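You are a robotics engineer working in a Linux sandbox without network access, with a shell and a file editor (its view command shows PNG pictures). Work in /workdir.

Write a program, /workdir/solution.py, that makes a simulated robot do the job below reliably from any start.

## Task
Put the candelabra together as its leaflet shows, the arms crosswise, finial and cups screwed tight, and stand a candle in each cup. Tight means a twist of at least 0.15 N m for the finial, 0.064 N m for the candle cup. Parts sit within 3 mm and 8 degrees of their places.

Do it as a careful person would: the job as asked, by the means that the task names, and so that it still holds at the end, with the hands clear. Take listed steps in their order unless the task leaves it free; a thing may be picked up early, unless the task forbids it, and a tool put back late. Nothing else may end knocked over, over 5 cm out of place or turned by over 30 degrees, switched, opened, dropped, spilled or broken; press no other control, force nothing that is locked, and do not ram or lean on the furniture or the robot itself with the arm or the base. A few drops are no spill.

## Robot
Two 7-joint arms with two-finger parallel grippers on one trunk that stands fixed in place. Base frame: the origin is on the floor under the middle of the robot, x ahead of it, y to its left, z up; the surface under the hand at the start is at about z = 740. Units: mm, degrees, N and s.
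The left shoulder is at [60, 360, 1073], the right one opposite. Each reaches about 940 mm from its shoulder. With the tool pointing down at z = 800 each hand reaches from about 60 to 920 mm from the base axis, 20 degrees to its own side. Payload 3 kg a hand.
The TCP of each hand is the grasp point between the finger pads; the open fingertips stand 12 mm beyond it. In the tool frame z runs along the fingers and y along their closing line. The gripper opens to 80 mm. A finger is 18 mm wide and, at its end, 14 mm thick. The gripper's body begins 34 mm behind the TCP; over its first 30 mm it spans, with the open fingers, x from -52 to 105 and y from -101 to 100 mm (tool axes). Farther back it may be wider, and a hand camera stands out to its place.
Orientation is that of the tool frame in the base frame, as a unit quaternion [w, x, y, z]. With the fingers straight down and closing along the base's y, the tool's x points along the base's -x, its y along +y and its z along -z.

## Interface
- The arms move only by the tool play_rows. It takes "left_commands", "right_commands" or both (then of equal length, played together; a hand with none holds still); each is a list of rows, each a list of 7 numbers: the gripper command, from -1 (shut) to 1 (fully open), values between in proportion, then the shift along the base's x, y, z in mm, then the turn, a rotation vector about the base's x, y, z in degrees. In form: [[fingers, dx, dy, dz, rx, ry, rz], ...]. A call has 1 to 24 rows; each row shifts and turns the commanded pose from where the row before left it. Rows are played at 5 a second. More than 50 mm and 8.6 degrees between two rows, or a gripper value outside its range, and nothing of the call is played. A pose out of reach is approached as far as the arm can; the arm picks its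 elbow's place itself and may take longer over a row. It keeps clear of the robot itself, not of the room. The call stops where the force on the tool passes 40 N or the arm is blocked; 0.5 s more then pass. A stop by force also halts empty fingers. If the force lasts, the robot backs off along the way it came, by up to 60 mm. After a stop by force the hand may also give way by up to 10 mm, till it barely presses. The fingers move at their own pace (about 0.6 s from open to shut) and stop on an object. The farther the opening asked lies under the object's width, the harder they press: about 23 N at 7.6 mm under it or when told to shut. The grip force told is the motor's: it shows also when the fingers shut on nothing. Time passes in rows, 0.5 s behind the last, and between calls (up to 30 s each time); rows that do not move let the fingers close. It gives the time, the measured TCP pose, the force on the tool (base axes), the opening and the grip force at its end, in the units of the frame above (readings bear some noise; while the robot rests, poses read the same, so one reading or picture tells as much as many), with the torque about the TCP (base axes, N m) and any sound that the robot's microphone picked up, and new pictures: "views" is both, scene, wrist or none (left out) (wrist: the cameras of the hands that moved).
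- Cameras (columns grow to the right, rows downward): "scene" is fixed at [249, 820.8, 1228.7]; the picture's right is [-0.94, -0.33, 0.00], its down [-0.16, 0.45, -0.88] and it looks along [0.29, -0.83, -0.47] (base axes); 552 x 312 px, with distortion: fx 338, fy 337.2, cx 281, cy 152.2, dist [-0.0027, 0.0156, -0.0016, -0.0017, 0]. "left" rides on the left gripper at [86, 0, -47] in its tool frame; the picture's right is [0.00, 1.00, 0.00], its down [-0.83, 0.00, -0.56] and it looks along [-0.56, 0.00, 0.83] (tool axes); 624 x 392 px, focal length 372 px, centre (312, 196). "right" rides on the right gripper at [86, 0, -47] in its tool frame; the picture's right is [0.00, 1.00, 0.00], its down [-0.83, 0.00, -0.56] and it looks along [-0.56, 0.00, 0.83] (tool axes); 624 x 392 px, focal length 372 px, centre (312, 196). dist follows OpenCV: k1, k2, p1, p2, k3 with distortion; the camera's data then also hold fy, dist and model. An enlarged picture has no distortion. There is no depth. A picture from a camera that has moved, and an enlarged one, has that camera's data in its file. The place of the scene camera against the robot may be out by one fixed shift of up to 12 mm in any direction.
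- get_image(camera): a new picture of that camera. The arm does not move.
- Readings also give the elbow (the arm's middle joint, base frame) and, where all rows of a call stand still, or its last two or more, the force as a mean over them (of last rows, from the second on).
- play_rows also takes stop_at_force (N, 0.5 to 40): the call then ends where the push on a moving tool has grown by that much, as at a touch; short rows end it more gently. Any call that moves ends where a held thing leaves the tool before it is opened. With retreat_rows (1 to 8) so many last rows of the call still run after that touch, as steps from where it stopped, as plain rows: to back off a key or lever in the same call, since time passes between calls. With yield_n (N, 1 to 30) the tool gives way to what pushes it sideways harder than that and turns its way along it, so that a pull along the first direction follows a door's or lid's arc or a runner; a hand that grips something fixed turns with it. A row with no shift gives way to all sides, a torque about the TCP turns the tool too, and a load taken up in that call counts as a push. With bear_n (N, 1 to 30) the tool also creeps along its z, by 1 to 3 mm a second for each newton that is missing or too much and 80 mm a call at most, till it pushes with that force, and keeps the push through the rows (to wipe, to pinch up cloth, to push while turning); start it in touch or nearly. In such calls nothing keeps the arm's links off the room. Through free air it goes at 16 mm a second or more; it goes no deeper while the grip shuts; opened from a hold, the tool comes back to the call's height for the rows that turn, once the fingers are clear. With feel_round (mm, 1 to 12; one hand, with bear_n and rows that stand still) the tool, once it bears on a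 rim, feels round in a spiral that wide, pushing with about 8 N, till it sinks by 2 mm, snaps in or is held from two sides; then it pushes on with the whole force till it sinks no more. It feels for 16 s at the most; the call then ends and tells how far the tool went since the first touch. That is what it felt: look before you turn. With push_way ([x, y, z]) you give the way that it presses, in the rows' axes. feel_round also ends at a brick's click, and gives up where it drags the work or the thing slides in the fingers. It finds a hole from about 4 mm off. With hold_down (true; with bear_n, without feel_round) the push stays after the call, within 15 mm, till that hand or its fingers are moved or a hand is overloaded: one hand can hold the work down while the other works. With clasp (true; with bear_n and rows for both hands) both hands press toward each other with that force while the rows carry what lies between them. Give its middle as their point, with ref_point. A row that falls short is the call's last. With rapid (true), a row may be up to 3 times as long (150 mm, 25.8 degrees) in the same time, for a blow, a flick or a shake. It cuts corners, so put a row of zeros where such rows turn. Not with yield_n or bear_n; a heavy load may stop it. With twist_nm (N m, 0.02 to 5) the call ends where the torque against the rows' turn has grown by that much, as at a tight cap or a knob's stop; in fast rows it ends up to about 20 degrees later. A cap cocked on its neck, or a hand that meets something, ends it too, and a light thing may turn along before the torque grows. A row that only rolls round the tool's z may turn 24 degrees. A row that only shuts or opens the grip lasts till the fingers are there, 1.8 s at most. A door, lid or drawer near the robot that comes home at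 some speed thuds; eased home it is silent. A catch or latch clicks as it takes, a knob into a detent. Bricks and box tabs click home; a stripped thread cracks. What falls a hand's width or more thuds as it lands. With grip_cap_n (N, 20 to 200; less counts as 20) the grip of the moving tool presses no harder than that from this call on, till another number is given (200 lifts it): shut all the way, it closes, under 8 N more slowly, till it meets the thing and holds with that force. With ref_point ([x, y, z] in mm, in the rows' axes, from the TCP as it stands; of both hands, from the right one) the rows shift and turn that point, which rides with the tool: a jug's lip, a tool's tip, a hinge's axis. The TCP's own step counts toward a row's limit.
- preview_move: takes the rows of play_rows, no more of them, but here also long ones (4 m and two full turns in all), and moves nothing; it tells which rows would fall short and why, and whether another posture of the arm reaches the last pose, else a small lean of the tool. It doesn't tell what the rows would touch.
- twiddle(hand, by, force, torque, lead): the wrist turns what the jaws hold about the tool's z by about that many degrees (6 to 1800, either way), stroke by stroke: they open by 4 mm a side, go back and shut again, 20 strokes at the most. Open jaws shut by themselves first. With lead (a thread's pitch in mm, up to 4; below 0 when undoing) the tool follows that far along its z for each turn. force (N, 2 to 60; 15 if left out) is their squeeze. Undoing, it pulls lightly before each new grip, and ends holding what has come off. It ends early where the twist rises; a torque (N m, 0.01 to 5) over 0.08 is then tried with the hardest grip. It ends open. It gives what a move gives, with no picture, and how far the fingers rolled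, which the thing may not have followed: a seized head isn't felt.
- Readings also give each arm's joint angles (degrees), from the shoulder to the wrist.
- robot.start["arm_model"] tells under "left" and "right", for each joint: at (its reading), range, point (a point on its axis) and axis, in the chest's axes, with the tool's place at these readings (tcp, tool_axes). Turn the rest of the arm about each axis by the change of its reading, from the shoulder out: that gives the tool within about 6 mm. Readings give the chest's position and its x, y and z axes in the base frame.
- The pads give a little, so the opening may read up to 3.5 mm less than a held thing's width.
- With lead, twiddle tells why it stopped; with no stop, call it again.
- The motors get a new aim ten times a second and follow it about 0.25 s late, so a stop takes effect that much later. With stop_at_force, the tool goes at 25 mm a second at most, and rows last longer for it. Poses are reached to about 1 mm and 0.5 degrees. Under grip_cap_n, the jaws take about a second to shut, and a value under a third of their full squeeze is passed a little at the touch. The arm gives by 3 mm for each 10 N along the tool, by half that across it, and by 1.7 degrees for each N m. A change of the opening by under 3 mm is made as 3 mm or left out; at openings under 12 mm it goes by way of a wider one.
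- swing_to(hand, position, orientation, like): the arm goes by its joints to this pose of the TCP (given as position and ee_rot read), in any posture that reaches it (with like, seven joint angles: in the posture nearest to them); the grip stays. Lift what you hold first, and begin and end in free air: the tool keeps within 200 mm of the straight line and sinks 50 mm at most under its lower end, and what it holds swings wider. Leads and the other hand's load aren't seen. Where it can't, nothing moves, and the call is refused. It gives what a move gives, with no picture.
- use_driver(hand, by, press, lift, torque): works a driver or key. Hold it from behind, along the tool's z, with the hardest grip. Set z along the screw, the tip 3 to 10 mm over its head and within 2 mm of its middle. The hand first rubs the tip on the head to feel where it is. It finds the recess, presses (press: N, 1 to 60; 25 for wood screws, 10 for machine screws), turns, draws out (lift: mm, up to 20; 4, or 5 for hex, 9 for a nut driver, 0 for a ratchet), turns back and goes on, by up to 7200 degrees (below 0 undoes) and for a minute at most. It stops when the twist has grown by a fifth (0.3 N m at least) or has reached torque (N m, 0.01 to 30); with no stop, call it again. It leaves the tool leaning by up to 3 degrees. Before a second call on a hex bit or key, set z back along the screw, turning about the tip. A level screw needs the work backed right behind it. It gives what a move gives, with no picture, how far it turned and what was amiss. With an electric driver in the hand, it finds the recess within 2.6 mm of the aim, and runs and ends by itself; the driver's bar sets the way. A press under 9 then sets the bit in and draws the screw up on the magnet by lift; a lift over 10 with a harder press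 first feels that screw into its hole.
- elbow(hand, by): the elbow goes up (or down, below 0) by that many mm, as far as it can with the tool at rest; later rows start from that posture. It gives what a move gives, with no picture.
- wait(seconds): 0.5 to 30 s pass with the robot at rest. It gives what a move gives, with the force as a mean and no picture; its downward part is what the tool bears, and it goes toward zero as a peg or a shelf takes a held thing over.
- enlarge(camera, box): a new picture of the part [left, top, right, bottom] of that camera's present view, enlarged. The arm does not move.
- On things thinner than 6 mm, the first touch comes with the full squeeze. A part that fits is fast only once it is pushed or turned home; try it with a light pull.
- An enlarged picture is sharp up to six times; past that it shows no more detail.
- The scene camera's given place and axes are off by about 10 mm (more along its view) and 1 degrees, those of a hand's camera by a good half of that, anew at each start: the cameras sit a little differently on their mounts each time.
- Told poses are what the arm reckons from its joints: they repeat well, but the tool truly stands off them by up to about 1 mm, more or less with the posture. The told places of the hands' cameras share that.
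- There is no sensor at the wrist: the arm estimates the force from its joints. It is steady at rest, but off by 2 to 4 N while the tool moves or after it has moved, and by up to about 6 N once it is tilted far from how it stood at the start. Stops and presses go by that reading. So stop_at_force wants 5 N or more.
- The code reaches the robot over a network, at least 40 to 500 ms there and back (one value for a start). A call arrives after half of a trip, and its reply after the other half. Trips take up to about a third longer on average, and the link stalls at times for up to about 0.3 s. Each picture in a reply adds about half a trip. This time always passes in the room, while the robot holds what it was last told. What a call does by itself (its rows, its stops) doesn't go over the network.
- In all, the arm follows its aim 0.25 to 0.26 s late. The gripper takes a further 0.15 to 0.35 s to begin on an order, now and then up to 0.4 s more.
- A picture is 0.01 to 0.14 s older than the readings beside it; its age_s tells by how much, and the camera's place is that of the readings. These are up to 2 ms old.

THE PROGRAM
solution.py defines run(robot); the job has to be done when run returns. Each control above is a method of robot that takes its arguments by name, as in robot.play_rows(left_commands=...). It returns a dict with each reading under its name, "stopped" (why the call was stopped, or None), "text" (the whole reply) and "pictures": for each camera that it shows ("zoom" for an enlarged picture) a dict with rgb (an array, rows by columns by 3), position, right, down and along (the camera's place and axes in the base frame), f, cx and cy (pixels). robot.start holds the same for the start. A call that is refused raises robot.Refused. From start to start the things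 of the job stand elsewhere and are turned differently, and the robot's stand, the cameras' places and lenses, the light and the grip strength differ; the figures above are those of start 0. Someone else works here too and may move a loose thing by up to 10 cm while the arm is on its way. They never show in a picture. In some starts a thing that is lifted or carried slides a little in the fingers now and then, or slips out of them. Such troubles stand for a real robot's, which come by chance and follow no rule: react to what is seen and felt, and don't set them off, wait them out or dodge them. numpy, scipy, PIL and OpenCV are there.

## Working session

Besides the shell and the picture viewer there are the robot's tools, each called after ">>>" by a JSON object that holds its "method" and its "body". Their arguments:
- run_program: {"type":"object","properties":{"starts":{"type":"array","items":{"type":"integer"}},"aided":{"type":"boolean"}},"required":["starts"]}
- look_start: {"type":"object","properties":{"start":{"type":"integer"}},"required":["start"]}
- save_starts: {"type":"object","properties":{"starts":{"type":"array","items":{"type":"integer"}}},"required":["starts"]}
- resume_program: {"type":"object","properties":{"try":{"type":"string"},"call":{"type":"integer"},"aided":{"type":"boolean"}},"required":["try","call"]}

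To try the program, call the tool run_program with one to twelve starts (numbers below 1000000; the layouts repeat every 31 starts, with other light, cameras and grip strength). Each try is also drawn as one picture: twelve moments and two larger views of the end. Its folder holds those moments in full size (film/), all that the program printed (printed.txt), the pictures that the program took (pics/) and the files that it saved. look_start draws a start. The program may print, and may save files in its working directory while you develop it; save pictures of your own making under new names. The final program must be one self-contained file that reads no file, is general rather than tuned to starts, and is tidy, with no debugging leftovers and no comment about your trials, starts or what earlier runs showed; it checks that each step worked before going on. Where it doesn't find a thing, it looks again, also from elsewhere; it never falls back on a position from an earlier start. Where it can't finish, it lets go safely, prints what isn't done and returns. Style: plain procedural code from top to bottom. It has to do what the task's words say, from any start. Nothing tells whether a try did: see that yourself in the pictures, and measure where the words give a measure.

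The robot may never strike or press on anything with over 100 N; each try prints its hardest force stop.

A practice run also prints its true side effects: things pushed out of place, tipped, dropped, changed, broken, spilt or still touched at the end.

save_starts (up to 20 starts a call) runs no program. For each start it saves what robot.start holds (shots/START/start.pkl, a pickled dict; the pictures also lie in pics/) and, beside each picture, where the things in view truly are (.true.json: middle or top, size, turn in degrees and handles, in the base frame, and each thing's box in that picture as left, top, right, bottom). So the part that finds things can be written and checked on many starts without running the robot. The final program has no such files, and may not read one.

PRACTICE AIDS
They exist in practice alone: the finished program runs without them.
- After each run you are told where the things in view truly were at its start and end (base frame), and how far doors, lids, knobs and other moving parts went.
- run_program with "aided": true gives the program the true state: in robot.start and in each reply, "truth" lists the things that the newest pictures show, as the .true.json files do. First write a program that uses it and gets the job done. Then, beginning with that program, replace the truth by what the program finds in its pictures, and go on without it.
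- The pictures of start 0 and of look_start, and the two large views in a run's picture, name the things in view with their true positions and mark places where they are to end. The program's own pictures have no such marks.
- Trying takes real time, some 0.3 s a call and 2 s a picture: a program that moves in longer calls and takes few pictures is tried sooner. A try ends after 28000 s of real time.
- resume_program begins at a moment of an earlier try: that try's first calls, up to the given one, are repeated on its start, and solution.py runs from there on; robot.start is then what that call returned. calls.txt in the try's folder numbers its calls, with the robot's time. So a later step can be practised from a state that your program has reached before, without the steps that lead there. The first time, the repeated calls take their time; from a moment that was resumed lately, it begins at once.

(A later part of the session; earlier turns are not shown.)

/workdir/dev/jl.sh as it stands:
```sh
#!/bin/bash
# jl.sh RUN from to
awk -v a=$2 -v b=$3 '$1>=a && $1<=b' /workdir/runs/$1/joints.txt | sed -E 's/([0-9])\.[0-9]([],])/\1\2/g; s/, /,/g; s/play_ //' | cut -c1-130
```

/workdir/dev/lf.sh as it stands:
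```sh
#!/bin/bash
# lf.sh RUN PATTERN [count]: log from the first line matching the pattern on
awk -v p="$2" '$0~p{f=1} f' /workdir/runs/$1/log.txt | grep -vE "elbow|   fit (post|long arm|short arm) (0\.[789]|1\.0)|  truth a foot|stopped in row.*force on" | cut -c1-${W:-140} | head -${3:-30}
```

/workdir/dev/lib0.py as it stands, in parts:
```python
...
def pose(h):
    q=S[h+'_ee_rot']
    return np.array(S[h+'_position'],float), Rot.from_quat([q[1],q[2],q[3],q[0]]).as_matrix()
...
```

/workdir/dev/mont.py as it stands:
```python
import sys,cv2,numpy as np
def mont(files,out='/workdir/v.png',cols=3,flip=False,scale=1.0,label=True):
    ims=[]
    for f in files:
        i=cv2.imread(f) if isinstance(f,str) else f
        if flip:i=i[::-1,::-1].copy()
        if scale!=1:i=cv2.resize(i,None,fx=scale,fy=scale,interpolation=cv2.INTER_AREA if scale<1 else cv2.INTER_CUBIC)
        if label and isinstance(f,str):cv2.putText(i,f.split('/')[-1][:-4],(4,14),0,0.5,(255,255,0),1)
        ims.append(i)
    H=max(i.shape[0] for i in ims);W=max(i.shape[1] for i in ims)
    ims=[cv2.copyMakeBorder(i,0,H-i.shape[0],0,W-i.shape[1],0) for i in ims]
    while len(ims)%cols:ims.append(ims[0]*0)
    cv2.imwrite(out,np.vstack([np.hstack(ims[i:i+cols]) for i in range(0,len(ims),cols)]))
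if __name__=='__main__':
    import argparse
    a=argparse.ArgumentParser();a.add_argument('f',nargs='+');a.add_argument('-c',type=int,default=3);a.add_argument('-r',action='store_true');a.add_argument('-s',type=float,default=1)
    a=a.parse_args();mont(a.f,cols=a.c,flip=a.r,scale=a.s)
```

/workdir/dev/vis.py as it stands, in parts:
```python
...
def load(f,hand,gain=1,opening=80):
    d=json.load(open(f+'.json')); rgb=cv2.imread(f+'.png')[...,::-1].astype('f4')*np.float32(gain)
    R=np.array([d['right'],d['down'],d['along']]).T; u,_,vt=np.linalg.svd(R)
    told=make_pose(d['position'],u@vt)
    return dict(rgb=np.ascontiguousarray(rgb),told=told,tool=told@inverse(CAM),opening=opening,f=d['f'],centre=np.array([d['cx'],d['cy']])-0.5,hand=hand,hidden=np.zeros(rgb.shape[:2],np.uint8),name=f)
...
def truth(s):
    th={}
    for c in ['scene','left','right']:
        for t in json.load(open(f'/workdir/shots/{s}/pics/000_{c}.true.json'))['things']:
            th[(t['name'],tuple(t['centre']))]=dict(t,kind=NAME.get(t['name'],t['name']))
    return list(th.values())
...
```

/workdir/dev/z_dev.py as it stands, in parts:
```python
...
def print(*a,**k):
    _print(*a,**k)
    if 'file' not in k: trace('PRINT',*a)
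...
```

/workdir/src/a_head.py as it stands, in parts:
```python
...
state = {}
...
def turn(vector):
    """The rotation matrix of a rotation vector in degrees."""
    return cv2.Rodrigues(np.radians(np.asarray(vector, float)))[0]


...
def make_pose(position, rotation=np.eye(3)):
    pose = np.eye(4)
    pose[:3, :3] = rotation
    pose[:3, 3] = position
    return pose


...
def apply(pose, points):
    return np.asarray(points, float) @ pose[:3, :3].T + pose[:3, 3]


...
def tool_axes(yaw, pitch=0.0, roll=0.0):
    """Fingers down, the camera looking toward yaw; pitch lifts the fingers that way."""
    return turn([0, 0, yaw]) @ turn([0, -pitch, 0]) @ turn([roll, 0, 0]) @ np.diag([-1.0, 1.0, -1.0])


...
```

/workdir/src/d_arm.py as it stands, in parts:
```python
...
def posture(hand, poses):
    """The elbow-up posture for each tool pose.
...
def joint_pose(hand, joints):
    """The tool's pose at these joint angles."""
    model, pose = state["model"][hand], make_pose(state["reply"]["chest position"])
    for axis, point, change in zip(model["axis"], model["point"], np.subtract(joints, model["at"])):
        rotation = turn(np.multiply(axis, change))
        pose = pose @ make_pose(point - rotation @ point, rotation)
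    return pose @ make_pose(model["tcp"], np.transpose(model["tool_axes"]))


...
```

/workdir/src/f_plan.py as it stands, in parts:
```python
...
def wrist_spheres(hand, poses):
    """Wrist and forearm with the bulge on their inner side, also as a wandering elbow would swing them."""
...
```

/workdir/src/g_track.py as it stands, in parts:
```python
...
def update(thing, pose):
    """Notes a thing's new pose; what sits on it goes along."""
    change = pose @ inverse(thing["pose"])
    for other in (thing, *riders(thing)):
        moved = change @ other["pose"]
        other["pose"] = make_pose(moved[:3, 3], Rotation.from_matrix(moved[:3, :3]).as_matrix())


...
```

View /workdir/v.png

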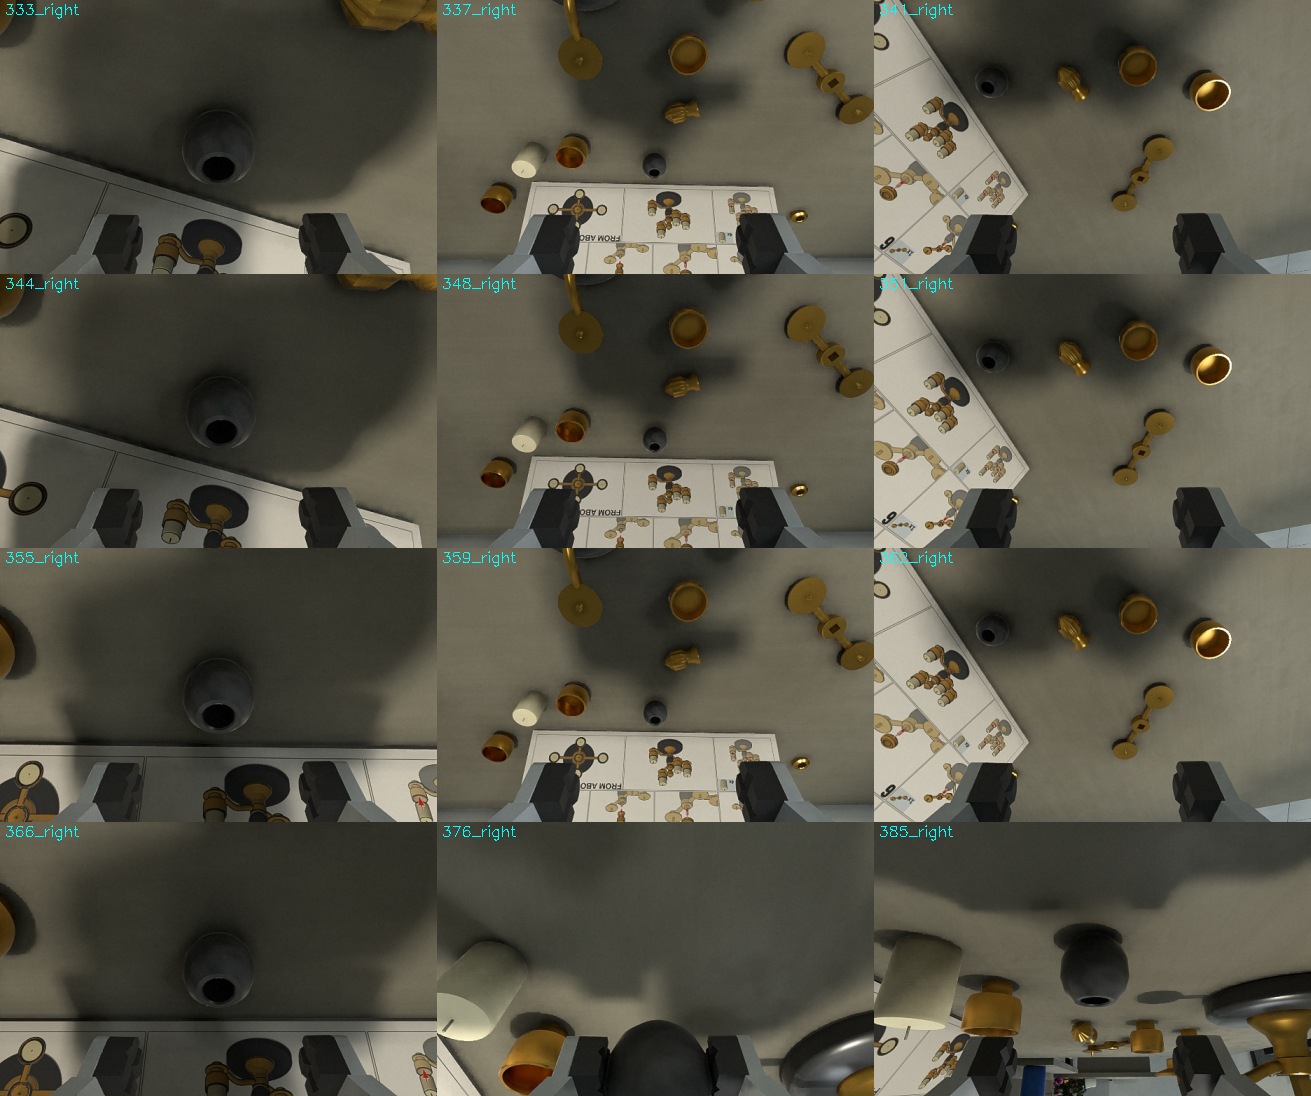

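```bash
cd /workdir; dev/jl.sh 031_start61 334 342; grep -h "leant" runs/031_*/log.txt | cut -c1-120; grep -l leant runs/031_*/log.txt; for s in 88 72 73; do echo == $s; dev/lf.sh 031_start$s "CHECKPOINT collar" 32; done
```

```text
334 r 632 [659,-242,760] [88,-0,-0] e [321,-312,1264] j [10,40,1,112,-1,29,-76] F [0,-1,0] 0.02 w 61.7
335 r 634 [659,-242,821] [88,0,-0] e [294,-319,1298] j [10,32,2,114,-1,34,-76] F [-0,0,-1] 0.23 w 61.7
336 r 641 [659,-271,812] [87,30,0] e [304,-416,1283] j [-21,36,26,115,28,34,-112] F [-0,1,-0] 0.11 w 61.7
339 r 646 [660,-277,791] [84,51,4] e [320,-472,1236] j [-32,47,31,108,42,47,-128] F [-3,-0,-1] -0.25 w 61.7
340 r 652 [612,-278,959] [-0,-0,0] e [192,-332,1370] j [17,10,-9,124,2,47,7] F [0,-0,-1] 0.13 w 61.7
341 r 654 [590,-278,1019] [-0,-0,0] e [149,-345,1387] j [18,1,-9,125,0,54,9] F [-0,-0,-2] 0.11 w 61.7
#339 t643    reply ['the right forearm leant on something, up to 23 N', 'stopped in row 6 (right hand): the arm was bloc
runs/031_start61/log.txt
== 88
#316 t477 CHECKPOINT collar
#316 t477 shift finial left <775.8,335.2,755.4 y53.0 t93.1> <705.2,340.3,755.4 y53.0 t93.1>
#320 t483    fit finial 0.82 [1.4, 0.5, -0.6] <777.2,335.8,754.8 y53.5 t92.1>
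#325 t492 width finial left 25.90 35.60 [-126.4, -1.1, -0.6]
#329 t496    grip finial [0.5, 0.0, 0.0, 0.0, 0.0] [-0.0, 0.0, 1.7] free 1.00 [2.5, -1.1, 2.2] 93.58
#332 t503 set down finial 0.60
#334 t505 shift finial left <704.2,340.6,755.4 y53.0 t93.1> <680.0,380.0,740.0 y112.3 t0.0>
#337 t509    fit finial 0.82 [-4.7, 3.2, -1.7] <699.6,343.7,753.6 y52.9 t90.2>
#342 t517 width finial left 25.50 35.20 [-126.4, 27.0, -1.0]
#344 t518    reply ['stopped in row 15 (left hand): the held thing left the tool; the commanded pose is now the measured one']
#344 t521 PRINT setback: the finial slipped out of the fingers
#352 t533    found finial <644.2,467.1,752.7 y-54.0 t88.0> 0.40 {'finial': 1}
#352 t533 shift finial left <644.2,467.1,752.7 y-54.0 t88.0> <700.0,420.0,740.0 y-82.4 t0.0>
#355 t544    fit finial 0.91 [1.1, -1.4, 3.6] <645.4,465.7,756.2 y-52.4 t94.5>
#359 t551 PRINT setback: the hand met something on its way to the finial
#366 t564 shift finial left <645.4,465.7,756.2 y-52.4 t94.5> <635.6,436.7,756.2 y7.6 t94.5>
#369 t568    fit finial 0.93 [-0.7, 1.0, -1.7] <644.6,466.7,754.5 y-52.7 t91.7>
#374 t577 width finial left 25.50 34.40 [-52.5, 2.6, -0.1]
#378 t582    grip finial [1.0, 1.0, 1.0, 0.0, 0.13] [-0.0, -0.0, -1.1] free 1.00 [-1.4, -0.4, 0.1] 92.85
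#381 t589 set down finial 0.40
#383 t592 shift finial left <635.9,436.5,756.2 y7.6 t94.5> <635.6,396.7,756.2 y7.6 t94.5>
#386 t599    fit finial 0.80 [-1.1, -0.5, -1.6] <634.9,436.0,754.6 y7.0 t91.9>
#391 t608 width finial left 25.50 34.80 [7.2, 2.6, -0.1]
#395 t612    grip finial [1.0, 1.0, 1.0, 0.0, 0.12] [-0.0, -0.1, -0.8] free 1.00 [-1.2, -0.4, 0.3] 93.05
#398 t619 set down finial -0.60
#400 t621 shift finial left <636.8,396.6,756.2 y7.6 t94.5> <640.5,385.0,756.2 y37.6 t94.5>
#403 t626    fit finial 0.88 [-0.8, -0.2, -1.6] <636.0,396.4,754.6 y7.4 t91.8>
#408 t634 width finial left 25.50 34.80 [7.3, 2.8, 0.2]
#412 t639    grip finial [1.0, 1.0, 1.0, 0.13, 0.11] [0.0, -0.0, -0.7] free 1.00 [-0.8, -0.8, 0.4] 94.26
#415 t646 set down finial -1.50
#417 t648 shift finial left <641.9,385.1,756.2 y37.6 t94.5> <680.5,385.0,756.2 y37.6 t94.5>
#420 t652    fit finial 0.84 [-0.8, -0.6, -1.5] <641.1,384.5,754.7 y37.3 t92.0>
== 72
#322 t525 CHECKPOINT collar
#322 t525 shift finial left <744.1,411.0,753.5 y153.8 t90.0> <701.7,395.4,753.5 y93.8 t90.0>
#328 t535    fit finial 0.83 [-0.3, 0.8, 1.2] <743.8,411.8,754.8 y153.6 t92.0>
#332 t543 PRINT setback: the hand met something on its way to the finial
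#339 t555 shift finial left <743.8,411.8,754.7 y153.6 t92.0> <701.6,395.4,754.7 y93.6 t92.0>
#342 t562    fit finial 0.92 [-0.2, -0.1, 1.0] <743.7,411.7,755.7 y153.9 t93.7>
#347 t571 width finial left 25.80 39.50 [-26.2, -13.7, -0.1]
#351 t578    grip finial [1.0, 1.0, 0.0, 0.0, 0.0] [0.0, -0.0, 0.1] free 1.00 [0.0, 0.3, -1.5] 89.14
#354 t586 set down finial 0.10
#356 t589 shift finial left <702.4,395.6,754.7 y93.6 t92.0> <660.0,420.0,740.0 y123.6 t0.0>
#359 t593    fit finial 0.80 [3.7, 1.1, -1.0] <706.1,396.7,753.7 y93.6 t90.4>
#364 t603 width finial left 25.50 40.10 [-86.0, 28.6, -0.1]
#368 t611    grip finial [0.79, 0.71, 0.71, 0.0, 0.0] [-0.0, 0.0, 0.0] free 0.93 [-0.1, 0.3, -1.0] 0.73
#371 t618 set down finial 1.70
#376 t626    fit finial 0.85 [-0.4, 0.3, 0.0] <659.5,420.8,740.0 y123.6 t0.0>
#381 t635 width finial left 25.80 39.90 [-60.2, 0.1, -0.1]
#390 t648    grip finial [1.0, 1.0, 0.0, 0.11, 0.16] [0.0, 0.0, -0.2] free 1.00 [-0.5, 0.8, 0.8] 0.42
#394 t656 put on finial [0.0, 0.0] left 0.70 above seat 5.70 [-1.4, 1.1, -0.1]
#395 t658 CHECKPOINT screw
#395 t658 screw finial left 75.75 -234.25
#418 t821    twiddle 2186.00 the twist at the wrist rose to the torque asked for [52.2, -0.3, -0.0]
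#423 t830    snug 1.00 0.13 [-2.4, 2.6, 5.7] 25.50
#424 t831    snug 2.12 0.00 [-1.7, 2.5, 5.1] 25.50
#425 t832    snug 3.35 0.15 [-2.9, 1.8, 5.4] 25.50
#426 t834    snug 4.71 0.14 [-1.9, 1.3, 5.0] 25.50
#427 t835    snug 6.18 0.11 [-2.3, 2.7, 5.2] 25.50
#428 t836    snug 7.76 0.08 [-1.7, 2.1, 3.9] 25.50
#429 t837    snug 9.47 0.19 [-2.0, 1.5, 4.8] 25.50
#430 t838    snug 11.29 0.11 [-1.6, 2.0, 4.7] 25.50
#431 t840    snug 13.24 0.19 [-0.9, 1.5, 4.5] 25.50
#432 t841    snug 15.29 0.21 [-0.6, 3.0, 3.0] 25.50
#433 t842    snug 17.47 0.13 [-0.9, 2.1, 5.0] 25.50
== 73
#275 t518 CHECKPOINT collar
#275 t518 shift finial left <528.9,-51.4,753.9 y-124.8 t90.7> <460.0,-120.0,740.0 y176.0 t0.0>
#278 t532    fit finial 0.85 [-0.3, -0.8, 4.2] <528.6,-52.2,758.1 y-125.2 t97.7>
#282 t541 PRINT setback: the hand met something on its way to the finial
#290 t559 shift finial left <528.6,-52.2,758.1 y-125.2 t97.7> <440.0,-85.9,758.1 y-35.2 t97.7>
#293 t565    fit finial 0.88 [0.3, 0.5, -4.7] <528.8,-51.7,753.4 y-125.2 t89.7>
#298 t576 width finial left 26.10 34.80 [-125.2, 7.5, 0.1]
#302 t584    grip finial [1.0, 1.0, 0.0, 0.0, 0.0] [0.0, 0.0, -0.5] free 1.00 [-1.1, 0.9, 0.6] 97.40
#305 t592 set down finial -0.50
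#307 t595 shift finial left <439.9,-86.5,758.1 y-35.2 t97.7> <435.7,-117.8,758.1 y-5.2 t97.7>
#310 t608    fit finial 0.92 [-2.0, 5.5, -3.4] <438.0,-81.0,754.7 y-35.1 t91.9>
#315 t619 width finial left 25.50 35.30 [-35.2, 5.8, -0.2]
#319 t625    grip finial [1.0, 1.0, 0.0, 0.0, 0.0] [-0.0, 0.0, -0.9] free 1.00 [-0.7, 0.1, -0.3] 97.17
#322 t634 set down finial -0.60
#324 t638 shift finial left <436.0,-117.8,758.1 y-5.2 t97.7> <435.7,-157.8,758.1 y-5.2 t97.7>
#327 t646    fit finial 0.94 [-1.7, 0.2, -3.5] <434.3,-117.5,754.6 y-5.7 t91.7>
#332 t656 width finial left 25.50 35.00 [-5.6, 5.7, -0.1]
#336 t662    grip finial [1.0, 1.0, 0.0, 0.0, 0.0] [-0.0, -0.0, -1.4] free 1.00 [-1.1, 0.1, -0.4] 97.21
#339 t670 set down finial -1.30
#341 t674 shift finial right <436.3,-157.8,758.1 y-5.2 t97.7> <437.8,-170.2,758.1 y24.8 t97.7>
#352 t704    fit finial 0.86 [-0.9, -0.1, -3.8] <435.4,-157.8,754.3 y-5.1 t91.3>
#357 t714 width finial right 25.50 35.00 [174.7, -6.2, 0.1]
#361 t720    grip finial [1.0, 0.0, 0.0, 0.0, 0.0] [-0.0, 0.0, 0.1] free 1.00 [-0.1, 0.0, 0.3] 98.32
#364 t729 set down finial 0.10
#366 t732 shift finial right <437.4,-169.6,758.1 y24.8 t97.7> <397.8,-170.2,758.1 y24.8 t97.7>
#369 t736    fit finial 0.86 [-2.6, -1.3, -3.8] <434.8,-170.9,754.3 y24.3 t91.4>
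#374 t746 width finial right 25.50 34.60 [204.4, -6.3, 0.2]
#378 t752    grip finial [1.0, 0.0, 0.0, 0.0, 0.0] [-0.0, 0.0, -0.1] free 1.00 [0.0, 0.1, 0.2] 98.06
#381 t760 set down finial 0.30
#383 t764 shift finial right <398.4,-169.5,758.1 y24.8 t97.7> <395.7,-157.8,758.1 y-5.2 t97.7>
#386 t778    fit finial 0.87 [-1.9, -1.1, -3.8] <396.5,-170.6,754.3 y24.8 t91.4>
#391 t788 width finial right 25.50 35.10 [204.8, -6.1, -0.1]
```

```bash
cd /workdir/dev; cat > t9.py <<'E'
from vis import *
import pickle
st=pickle.load(open('/workdir/runs/031_start61/cp_270.pkl','rb'));state.clear();state.update(st)
print(state['table'])
for t in state['things']: print(t['kind'],t['pose'][:3,3].round())
state['reply']={'chest position':[0,0,1073]}
P=make_pose([660,-277,791],tool_axes(84,51,4))
print(joint_pose('right',[-32,47,31,108,42,47,-128]).round(2))
model=state['model']['right'];pose=make_pose([0,0,1073])
for axis,point,change in zip(model['axis'],model['point'],np.subtract([-32,47,31,108,42,47,-128],model['at'])):
    print(apply(pose,point).round(),(pose[:3,:3]@axis).round(2))
    r=turn(np.multiply(axis,change));pose=pose@make_pose(point-r@point,r)
c,r=wrist_spheres('right',P[None]);print(c.round()[0],r)
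print(posture('right',P[None]))
import collections
T=collections.defaultdict(list)
for s in range(31):
    for t in truth(s):
        if t['kind']=='finial': T['f'].append((t['tilt'],t['centre'][2]))
print(T, truth(0)[0])
E
python3 t9.py; ls ../runs/031_start61/film
```

```text
{'right': np.float64(-604.0), 'left': np.float64(540.0), 'front': np.float64(252.0)}
leaflet [834. -45. 740.]
bead [776. -44. 740.]
short arm [639. 189. 740.]
finial [676.  16. 753.]
bell cover [ 489. -119.  760.]
long arm [ 489. -119.  796.]
cup [598.  -5. 740.]
cup [ 744. -166.  740.]
foot [ 489. -119.  740.]
cup [520.  60. 740.]
candle [ 760. -234.  740.]
collar [916. 236. 740.]
candle [ 739. -432.  740.]
cup [ 845. -312.  740.]
candle [ 583. -411.  740.]
candle [ 584. -502.  740.]
post [ 489. -119.  740.]
[[-7.0000e-02 -1.0000e+00 -1.0000e-02  6.5908e+02]
 [-6.1000e-01  4.0000e-02  7.9000e-01 -2.7914e+02]
 [-7.9000e-01  6.0000e-02 -6.1000e-01  7.9066e+02]
 [ 0.0000e+00  0.0000e+00  0.0000e+00  1.0000e+00]]
[  60. -360. 1073.] [0. 0. 1.]
[  60. -360. 1073.] [0.53 0.85 0.  ]
[ 256. -482. 1289.] [ 0.62 -0.39  0.68]
[ 319. -472. 1237.] [0.16 0.91 0.38]
[ 595. -407.  964.] [ 0.54  0.24 -0.81]
[ 595. -407.  964.] [0.67 0.46 0.58]
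[ 660. -358.  852.] [-0.01  0.79 -0.61]
[[ 572. -449.  905.]
 [ 564. -426.  934.]
 [ 555. -403.  962.]
 [ 508. -400. 1039.]
 [ 504. -445.  986.]
 [ 601. -395.  973.]
 [ 629. -380.  992.]
 [ 658. -366. 1011.]
 [ 611. -362. 1088.]
 [ 533. -391. 1053.]
 [ 691. -387.  985.]
 [ 726. -397.  974.]
 [ 760. -406.  963.]
 [ 713. -403. 1039.]
 [ 623. -383. 1065.]] [56, 56, 56, 48, 60, 56, 56, 56, 48, 60, 56, 56, 56, 48, 60]
{'reach': array([551.13670066]), 'last': array([91.04295743]), 'elbow': array([[ 329.61868076, -377.64057419, 1256.47244242]]), 'lead': array([[ 0.52403459, -0.03428646, -0.85100657]]), 'offset': array([[ 0.64521432, -0.48549685, -0.58990786]]), 'down': array([0.36302554]), 'sideways': array([0.77739832])}
defaultdict(<class 'list'>, {'f': [(90, 753.0), (90, 753.0), (90, 753.0), (90, 753.0), (90, 753.0), (90, 753.0), (90, 753.0), (90, 753.0), (90, 753.0), (90, 753.0), (90, 753.0), (90, 753.0), (90, 753.0), (90, 753.0), (90, 753.0), (90, 753.0), (90, 753.0), (90, 753.0), (90, 753.0), (90, 753.0), (90, 753.0), (90, 753.0), (90, 753.0), (90, 753.0), (90, 753.0), (90, 753.0), (90, 753.0), (90, 753.0), (90, 753.0), (90, 753.0), (90, 753.0)]}) {'name': 'candelabra foot', 'centre': [473.0, -125.0, 813.0], 'size': [128.0, 128.0, 145.0], 'yaw': 38.0, 'tilt': 0, 'foot_top_z': [740.0, 885.0], 'box': [519, 0, 624, 114], 'kind': 'foot'}
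00_0s.png
01_22s.png
02_56s.png
03_80s.png
04_125s.png
05_179s.png
06_225s.png
07_312s.png
08_387s.png
09_479s.png
10_676s.png
11_740s.png
```

```bash
cd /workdir/runs/031_start61; python3 ../../dev/mont.py pics/000_scene.png film/10_676s.png film/11_740s.png pics/385_right.png -c 2 -s 1; grep -A1 "^339 " calls.txt; grep "#339" log.txt | head -1; sed -n 336,341p calls.txt; cat printed.txt | tail -5
```

```text
339 646.0 s play_rows
340 651.7 s play_rows
#339 t643    reply ['the right forearm leant on something, up to 23 N', 'stopped in row 6 (right hand): the arm was blocked (forearm on something outside); the commanded pose is now the measured one']
336 641.2 s play_rows
337 642.6 s wait
338 643.0 s get_image
339 646.0 s play_rows
340 651.7 s play_rows
341 653.5 s play_rows
setback: the bead is not where it was seen
setback: stopped in row 6 (right hand): the arm was blocked (forearm on something outside); the commanded pose is now the measured one
setback: the bead is not where it was seen
setback: the hand met something on its way to the bead
not finished, as the hand met something on its way to the bead; not in place: 1 x bead, 1 x short arm, 1 x collar, 1 x finial, 4 x cup, 4 x candle
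```

View /workdir/v.png

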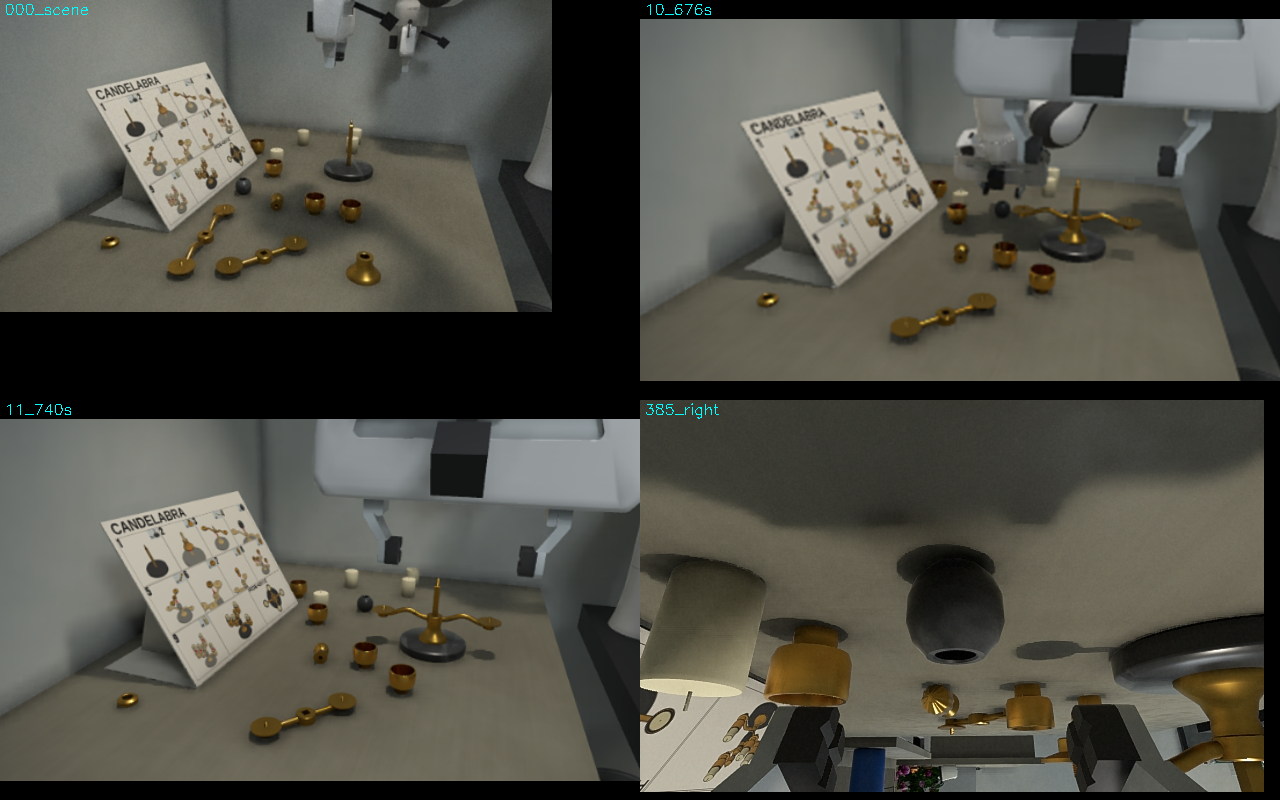

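```bash
cd /workdir; W=170 dev/lf.sh 031_start74 "slipped" 30; grep -B12 "slipped" runs/031_start74/log.txt | head -14 | cut -c1-150; ls runs/031_start74/pics/*.png | tail -32 | xargs -n1 basename | tr '\n' ' '
```

```text
#577 t1423 PRINT setback: the cup slipped out of the fingers
#586 t1439    found cup <795.8,-551.4,779.0 y-25.6 t180.0> 0.36 {'cup': 1}
#586 t1439 shift candle right <816.3,-382.8,740.0 y0.0 t0.0> <720.0,-380.0,740.0 y0.0 t0.0>
#589 t1474    fit candle 0.99 [-1.3, 0.9, 0.0] <815.0,-381.9,740.0 y0.0 t0.0>
#594 t1484 width candle right 35.00 39.70 [69.9, -0.0, 0.0]
#598 t1490    grip candle [0.87, 0.87, 0.37, 0.31, 0.24] [-0.0, 0.1, 1.3] free 0.89 [0.2, 0.9, -0.1] 1.23
#601 t1498 set down candle 0.40
#603 t1501 shift candle right <720.6,-379.6,740.0 y0.0 t0.0> <720.0,-340.0,740.0 y0.0 t0.0>
#606 t1534    fit candle 0.92 [0.3, -0.1, 0.0] <720.9,-379.7,740.0 y0.0 t0.0>
#609 t1541 width candle right 35.00 39.60 [69.9, -0.0, 0.0]
#613 t1546    grip candle [0.87, 0.89, 0.36, 0.35, 0.23] [-0.3, 0.2, 1.2] free 0.89 [-0.2, 0.9, 0.4] 0.31
#616 t1554 set down candle 0.60
#618 t1558 PRINT setback: there is no way to take the cup
#625 t1600 PRINT setback: there is no way to take the cup
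#631 t1640 PRINT setback: there is no way to take the cup
#637 t1679 PRINT setback: there is no way to take the cup
#643 t1719 PRINT setback: there is no way to take the cup
#649 t1758 PRINT setback: there is no way to take the cup
#649 t1758 PRINT not finished, as there is no way to take the cup; not in place: 1 x cup, 4 x candle
#562 t1394    fit long arm 0.91 [0.0, 0.0, 0.0] <550.0,0.1,796.0 y2.4 t0.0>
#562 t1394    fit post 0.90 [-0.0, -0.0, 0.0] <549.8,0.1,740.0 y2.4 t0.0>
#562 t1394    fit cup 0.99 [0.2, 0.1, -0.1] <548.2,64.3,859.9 y91.8 t0.0>
#562 t1394 seated cup -0.13
#562 t1394 CHECKPOINT cup
#562 t1394   truth a foot[550, 1] y-91 t0 z740.0  cover[550, 1] y68 t0 z760.0 ng arm[550, 1] y-178 t0 z796.0 k bead[550, 0] y139 t0 z810.0 rt arm[551,
#564 t1400 elbow 11.90 0.60 0.62
#566 t1404 elbow -13.20 -0.30 0.35
#568 t1408 elbow -14.00 -1.30 1.30
#570 t1410    fit cup 1.00 [0.5, -0.3, 0.0] <723.3,-560.9,740.0 y129.4 t0.0>
#575 t1420 width cup right 42.80 40.00 [-90.2, -0.2, -0.2]
#577 t1421    reply ['stopped in row 4 (right hand): the held thing left the tool; the commanded pose is now the measured one']
#577 t1423 PRINT setback: the cup slipped out of the fingers
397_left.png 400_left.png 440_left.png 453_right.png 464_right.png 467_right.png 509_right.png 514_right.png 527_right.png 530_right.png 567_right.png 572_right.png 583_right.png 586_right.png 624_right.png 632_right.png 645_right.png 649_right.png 652_right.png 661_right.png 670_right.png 677_right.png 686_right.png 689_right.png 693_right.png 696_right.png 699_right.png 702_right.png 705_right.png 708_right.png 712_right.png 715_right.png 
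```

```bash
cd /workdir/runs/031_start74; python3 ../../dev/mont.py pics/632_right.png pics/645_right.png pics/649_right.png pics/652_right.png pics/712_right.png pics/715_right.png -c 3 -s 0.8; cd /workdir; dev/jl.sh 031_start74 569 584; grep -c "" runs/031_start74/calls.txt; sed -n 570,600p runs/031_start74/calls.txt | grep get_image
```

```text
571 r 1412 [723,-560,824] [-90,-0,-0] e [326,-437,1246] j [-16,43,-1,92,1,45,73] F [-0,-0,-0] -0.04 w 67.5
572 r 1413 [723,-560,825] [-90,-0,-0] e [326,-437,1247] j [-16,43,-1,92,1,45,73] F [-0,-1,-0] -0.01 w 67.5
573 r 1414 [723,-561,824] [-90,-0,-0] e [326,-437,1246] j [-16,43,-1,92,1,45,73] F [-1,-0,-0] -0.06 w 67.5
574 r 1418 [723,-561,775] [-90,-0,-0] e [341,-441,1219] j [-16,49,-2,90,2,41,72] F [0,0,0] 0.01 w 67.5
575 r 1420 [723,-561,775] [-90,-0,-0] e [341,-441,1219] j [-16,49,-2,90,2,41,72] F [0,0,0] 0.0 w 42.8
576 r 1421 [723,-560,805] [-90,-0,-0] e [332,-437,1236] j [-15,45,-2,92,2,43,72] F [0,-0,-2] -0.01 w 42.8
577 r 1423 [719,-543,838] [-83,-0,0] e [318,-430,1260] j [-15,40,-1,95,1,45,68] F [0,-1,-2] -0.06 w 32.8
578 r 1425 [719,-543,838] [-83,-0,0] e [318,-430,1260] j [-15,40,-1,95,1,45,68] F [0,-0,-2] -0.03 w 47.0
579 r 1428 [719,-543,898] [-83,-0,0] e [299,-424,1286] j [-15,35,-1,95,1,51,68] F [0,-0,-2] -0.15 w 47.0
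580 r 1432 [590,-419,1020] [0,-0,-0] e [146,-371,1388] j [-20,1,13,126,0,54,-6] F [0,-0,-1] -0.07 w 47.0
581 swing r 1433 [590,-420,1019] [-0,-0,-0] e [147,-371,1388] j [-20,1,13,125,0,54,-6] F [0,-0,-0] -0.09 w 47.0
584 r 1438 [640,-419,1020] [70,0,0] e [189,-385,1372] j [-20,9,15,115,-3,56,-74] F [-0,-1,-1] -0.02 w 47.0
651
570 1409.8 s get_image
583 1434.7 s get_image
586 1439.5 s get_image
589 1474.2 s get_image
598 1489.9 s get_image
```

View /workdir/v.png

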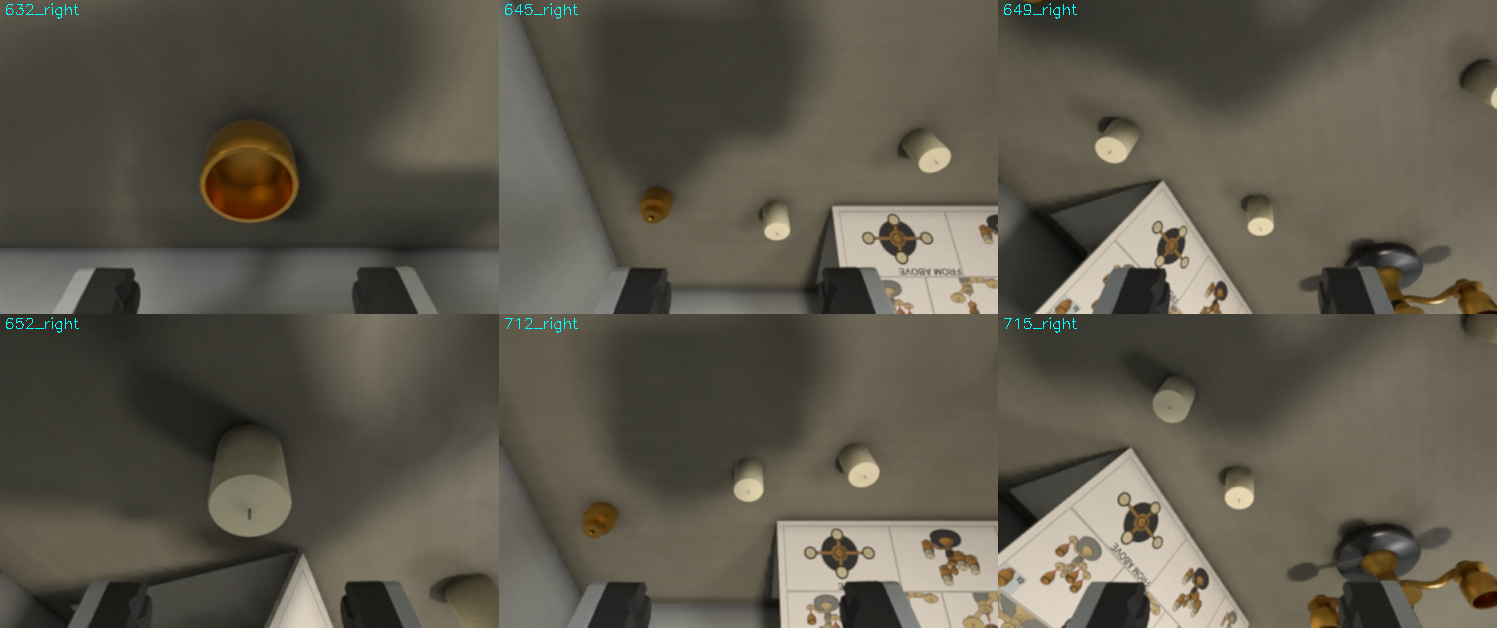

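```bash
cd /workdir; for f in runs/0{2,3}*/log.txt; do if grep -q "slipped" $f; then echo $f; grep -A4 "PRINT setback.*slipped" $f | grep -E "slipped|found" | cut -c1-120; fi; done; ls -d runs/0{2,3}* | wc -l; for s in 64 68 73 72; do echo == $s; grep -B3 -E "PRINT setback: the (foot|post|cup has|candle has|fingers)" runs/031_start$s/log.txt | grep -v elbow| cut -c1-170; done
```

```text
runs/026_start35/log.txt
#205 t376 PRINT setback: the bead slipped out of the fingers
#213 t392    found bead <631.8,20.9,762.2 y125.5 t100.1> 0.36 {'bead': 1}
#538 t1044 PRINT setback: the collar slipped out of the fingers
#546 t1059    found collar <747.7,149.5,740.0 y-176.8 t0.0> 0.90 {'collar': 1}
#916 t2219 PRINT setback: the candle slipped out of the fingers
#924 t2234    found candle <626.4,-260.7,740.0 y0.0 t0.0> 1.09 {'candle': 1}
runs/026_start37/log.txt
#380 t607 PRINT setback: the collar slipped out of the fingers
#388 t621    found collar <440.4,-35.7,740.0 y158.4 t0.0> 0.88 {'collar': 1}
#397 t638 PRINT setback: the collar slipped out of the fingers
#405 t652    found collar <447.1,-41.1,740.0 y172.8 t0.0> 0.90 {'collar': 1}
runs/026_start41/log.txt
#518 t738 PRINT setback: the finial slipped out of the fingers
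#526 t750    found finial <735.3,399.2,754.3 y123.6 t91.3> 0.88 {'finial': 1}
#879 t1300 PRINT setback: the finial slipped out of the fingers
#887 t1312    found finial <732.6,399.2,754.4 y124.8 t91.5> 0.88 {'finial': 1}
runs/026_start42/log.txt
#234 t395 PRINT setback: the short arm slipped out of the fingers
#241 t403    found {'short arm': 1}
runs/031_start62/log.txt
#273 t402 PRINT setback: the collar slipped out of the fingers
#281 t417    found collar <912.3,215.8,740.0 y159.2 t0.0> 0.86 {'collar': 1}
#361 t550 PRINT setback: the finial slipped out of the fingers
#368 t562    found finial <609.7,281.8,752.2 y98.9 t86.8> 0.86 {'finial': 1}
#459 t810 PRINT setback: the cup slipped out of the fingers
#467 t823    found cup <566.4,-259.2,740.0 y178.8 t0.0> 0.56 {'cup': 1}
runs/031_start74/log.txt
#577 t1423 PRINT setback: the cup slipped out of the fingers
#586 t1439    found cup <795.8,-551.4,779.0 y-25.6 t180.0> 0.36 {'cup': 1}
runs/031_start88/log.txt
#201 t312 PRINT setback: the long arm slipped out of the fingers
#209 t323    found long arm <742.5,219.3,740.0 y177.5 t0.0> 0.81 {'long arm': 1}
#344 t521 PRINT setback: the finial slipped out of the fingers
#352 t533    found finial <644.2,467.1,752.7 y-54.0 t88.0> 0.40 {'finial': 1}
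38
== 64
#91 t138    grip post [0.54, 0.54, 0.55, 0.12, 0.1] [0.5, -0.0, 0.6] free 0.93 [1.3, -0.6, -0.8] 0.51
#94 t145 set down post -1.80
#108 t165    fit post 0.55 none None
#108 t165 PRINT setback: the foot is not where it was
--
#445 t831    snug 15.29 0.30 [-1.2, -2.0, 4.9] 25.70
#449 t835    fit post 0.28 none None
#449 t835    fit post 0.34 none None
#449 t835 PRINT setback: the foot is not where it was
--
#588 t1235 width cup right 42.90 28.70 [19.9, 0.1, -0.1]
#597 t1248    grip cup [0.0, 0.0, 0.0, 0.0, 0.0] [0.0, 0.0, 0.0] free 0.00 [0.0, 0.0, 0.0] 0.05
#597 t1248    truth a foot[488, 120, 812] y178 ng arm[488, 120, 808] y180 rt arm[488, 120, 857] y-90
#597 t1248 PRINT setback: the cup has slid in the fingers
--
#620 t1282 width cup right 42.90 28.60 [70.0, -0.1, -0.1]
#627 t1292    grip cup [0.0, 0.0, 0.0, 0.0, 0.0] [0.0, 0.0, 0.0] free 0.00 [0.0, 0.0, 0.0] 0.06
#627 t1292    truth a foot[488, 120, 812] y178 ng arm[488, 120, 808] y180 rt arm[488, 120, 857] y-90
#627 t1292 PRINT setback: the cup has slid in the fingers
== 68
#83 t133    fit post 0.92 [5.6, -17.3, 0.0] <800.7,-45.4,740.0 y8.1 t0.0>
#83 t133 PRINT setback: the post is not where it was seen
--
#99 t164    fit post 0.00 none None
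#99 t164 PRINT setback: the post is not where it was seen
== 73
#410 t841    fit finial 0.95 [-3.6, 0.2, -3.6] <392.8,-157.1,754.5 y-5.7 t91.6>
#415 t850    reply ['stopped in row 1 (right hand): the force on the tool passed its limit at 40 N (the readings are from after the stop); the commanded pose is now the m
#415 t852 width finial right 38.10 1.80 [-5.7, 5.7, -0.1]
#415 t852 PRINT setback: the fingers missed the finial
--
#456 t937    grip finial [0.92, 0.92, 0.24, 0.0, 0.09] [0.0, 0.0, -0.4] free 0.86 [0.0, 0.4, -0.8] 1.07
#456 t937    truth a foot[610, 29, 812] y180 ng arm[610, 29, 808] y-6 rt arm[610, 28, 857] y-93
#456 t937    fit post 0.12 none None
#456 t937 PRINT setback: the foot is not where it was
== 72
#754 t1760 width candle right 35.00 40.00 [-30.0, 0.0, -0.1]
#762 t1773    grip candle [0.35, 0.39, 0.37, 0.3, 0.3] [0.1, 0.0, -4.1] free 0.21 [-16.7, 27.7, 2.8] 10.44
#762 t1773    truth a foot[615, -17, 812] y-118 ng arm[616, -17, 808] y-28 rt arm[615, -17, 857] y-118
#762 t1773 PRINT setback: the candle has slid in the fingers
```

```bash
cd /workdir/dev; cat aimv.py dbg1.py; python3 aimv.py 031_start64 597 seat_449 && cp ../v.png ../v1.png; python3 aimv.py 031_start73 456 && cp ../v.png ../v2.png; python3 aimv.py 031_start72 762 && cp ../v.png ../v3.png; cd ..; python3 -c "
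import cv2,numpy as np
ims=[cv2.imread(f'v{i}.png') for i in (1,2,3)];w=max(i.shape[1] for i in ims)
im=np.vstack([np.pad(i,((0,0),(0,w-i.shape[1]),(0,0))) for i in ims]);print(im.shape);cv2.imwrite('v.png',im)"
```

```text
# python3 aimv.py RUN n1 n2 ... : overlays of kept views
from vis import *
import pickle
def get(run,name):
    st,views=pickle.load(open(f'/workdir/runs/{run}/{name}.pkl','rb'))
    state.clear();state.update(st)
    return [dict(v,rgb=v['rgb'].astype('f4')) for v in views]
def show(views,extra=(),k=1):
    ims=[]
    for v in views:
        items=[(t['kind'],v['tool']@t['grip'] if state['held'].get(v['hand']) is t else t['pose']) for t in state['things'] if t['kind']!='leaflet']
        ims.append(overlay(v,items+list(extra),k))
    return ims
def grid(ims,c):
    while len(ims)%c: ims.append(ims[0]*0)
    return np.vstack([np.hstack(ims[i:i+c]) for i in range(0,len(ims),c)])
if __name__=='__main__':
    ims=[]
    for n in sys.argv[2:]: ims+=show(get(sys.argv[1],n if '_' in n else 'aim_'+n))
    cv2.imwrite('/workdir/v.png',grid(ims,2))
from aimv import *
def trace(*a): print(*[np.round(x[:3,3],1) if isinstance(x,np.ndarray) and x.shape==(4,4) else (np.round(x,2) if not isinstance(x,str) and x is not None else x) for x in a])
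import vis
vis.__dict__['trace']=trace
def matchview(v,thing,k=2,reach=6):
    group=[thing]+[r for r in riders(thing) if r['kind'] not in MATERIAL]
    extra=[apply(inverse(thing['pose'])@r['pose'],p) for r in group[1:] for p in SHAPE[r['kind']]]
    mv=masked(v,*group)
    m=match_edges(mv,thing['kind'],thing['pose'],reach,extra)
    im=cv2.resize((v['rgb'][...,::-1]*1.6*(1-0.5*(mv['hidden'][...,None]>0))).clip(0,255).astype('u1'),None,fx=k,fy=k,interpolation=cv2.INTER_CUBIC)
    px=project(v,inverse(thing['pose'])@camera_pose(v),m['points'])
    for p,f,w in zip(px,m['found'],m['weights']):
        a=tuple(np.rint((p+.5)*k-.5).astype(int).tolist());b=tuple(np.rint((f+.5)*k-.5).astype(int).tolist())
        cv2.circle(im,a,1,(255,0,255),-1)
        if w>0.4: cv2.line(im,a,b,(0,255,0),1)
    return im
if __name__=='__main__':
    views=get(sys.argv[1],sys.argv[2])
    for t in state['things']:
        if t['fixed']: print(t['kind'],t['pose'][:3,3].round(1),round(heading(t['pose'][:3,0]),1))
    post=things_of('post')[0]
    cv2.imwrite('/workdir/v.png',np.vstack([matchview(v,post) for v in views]))
(1568, 1248, 3)
```

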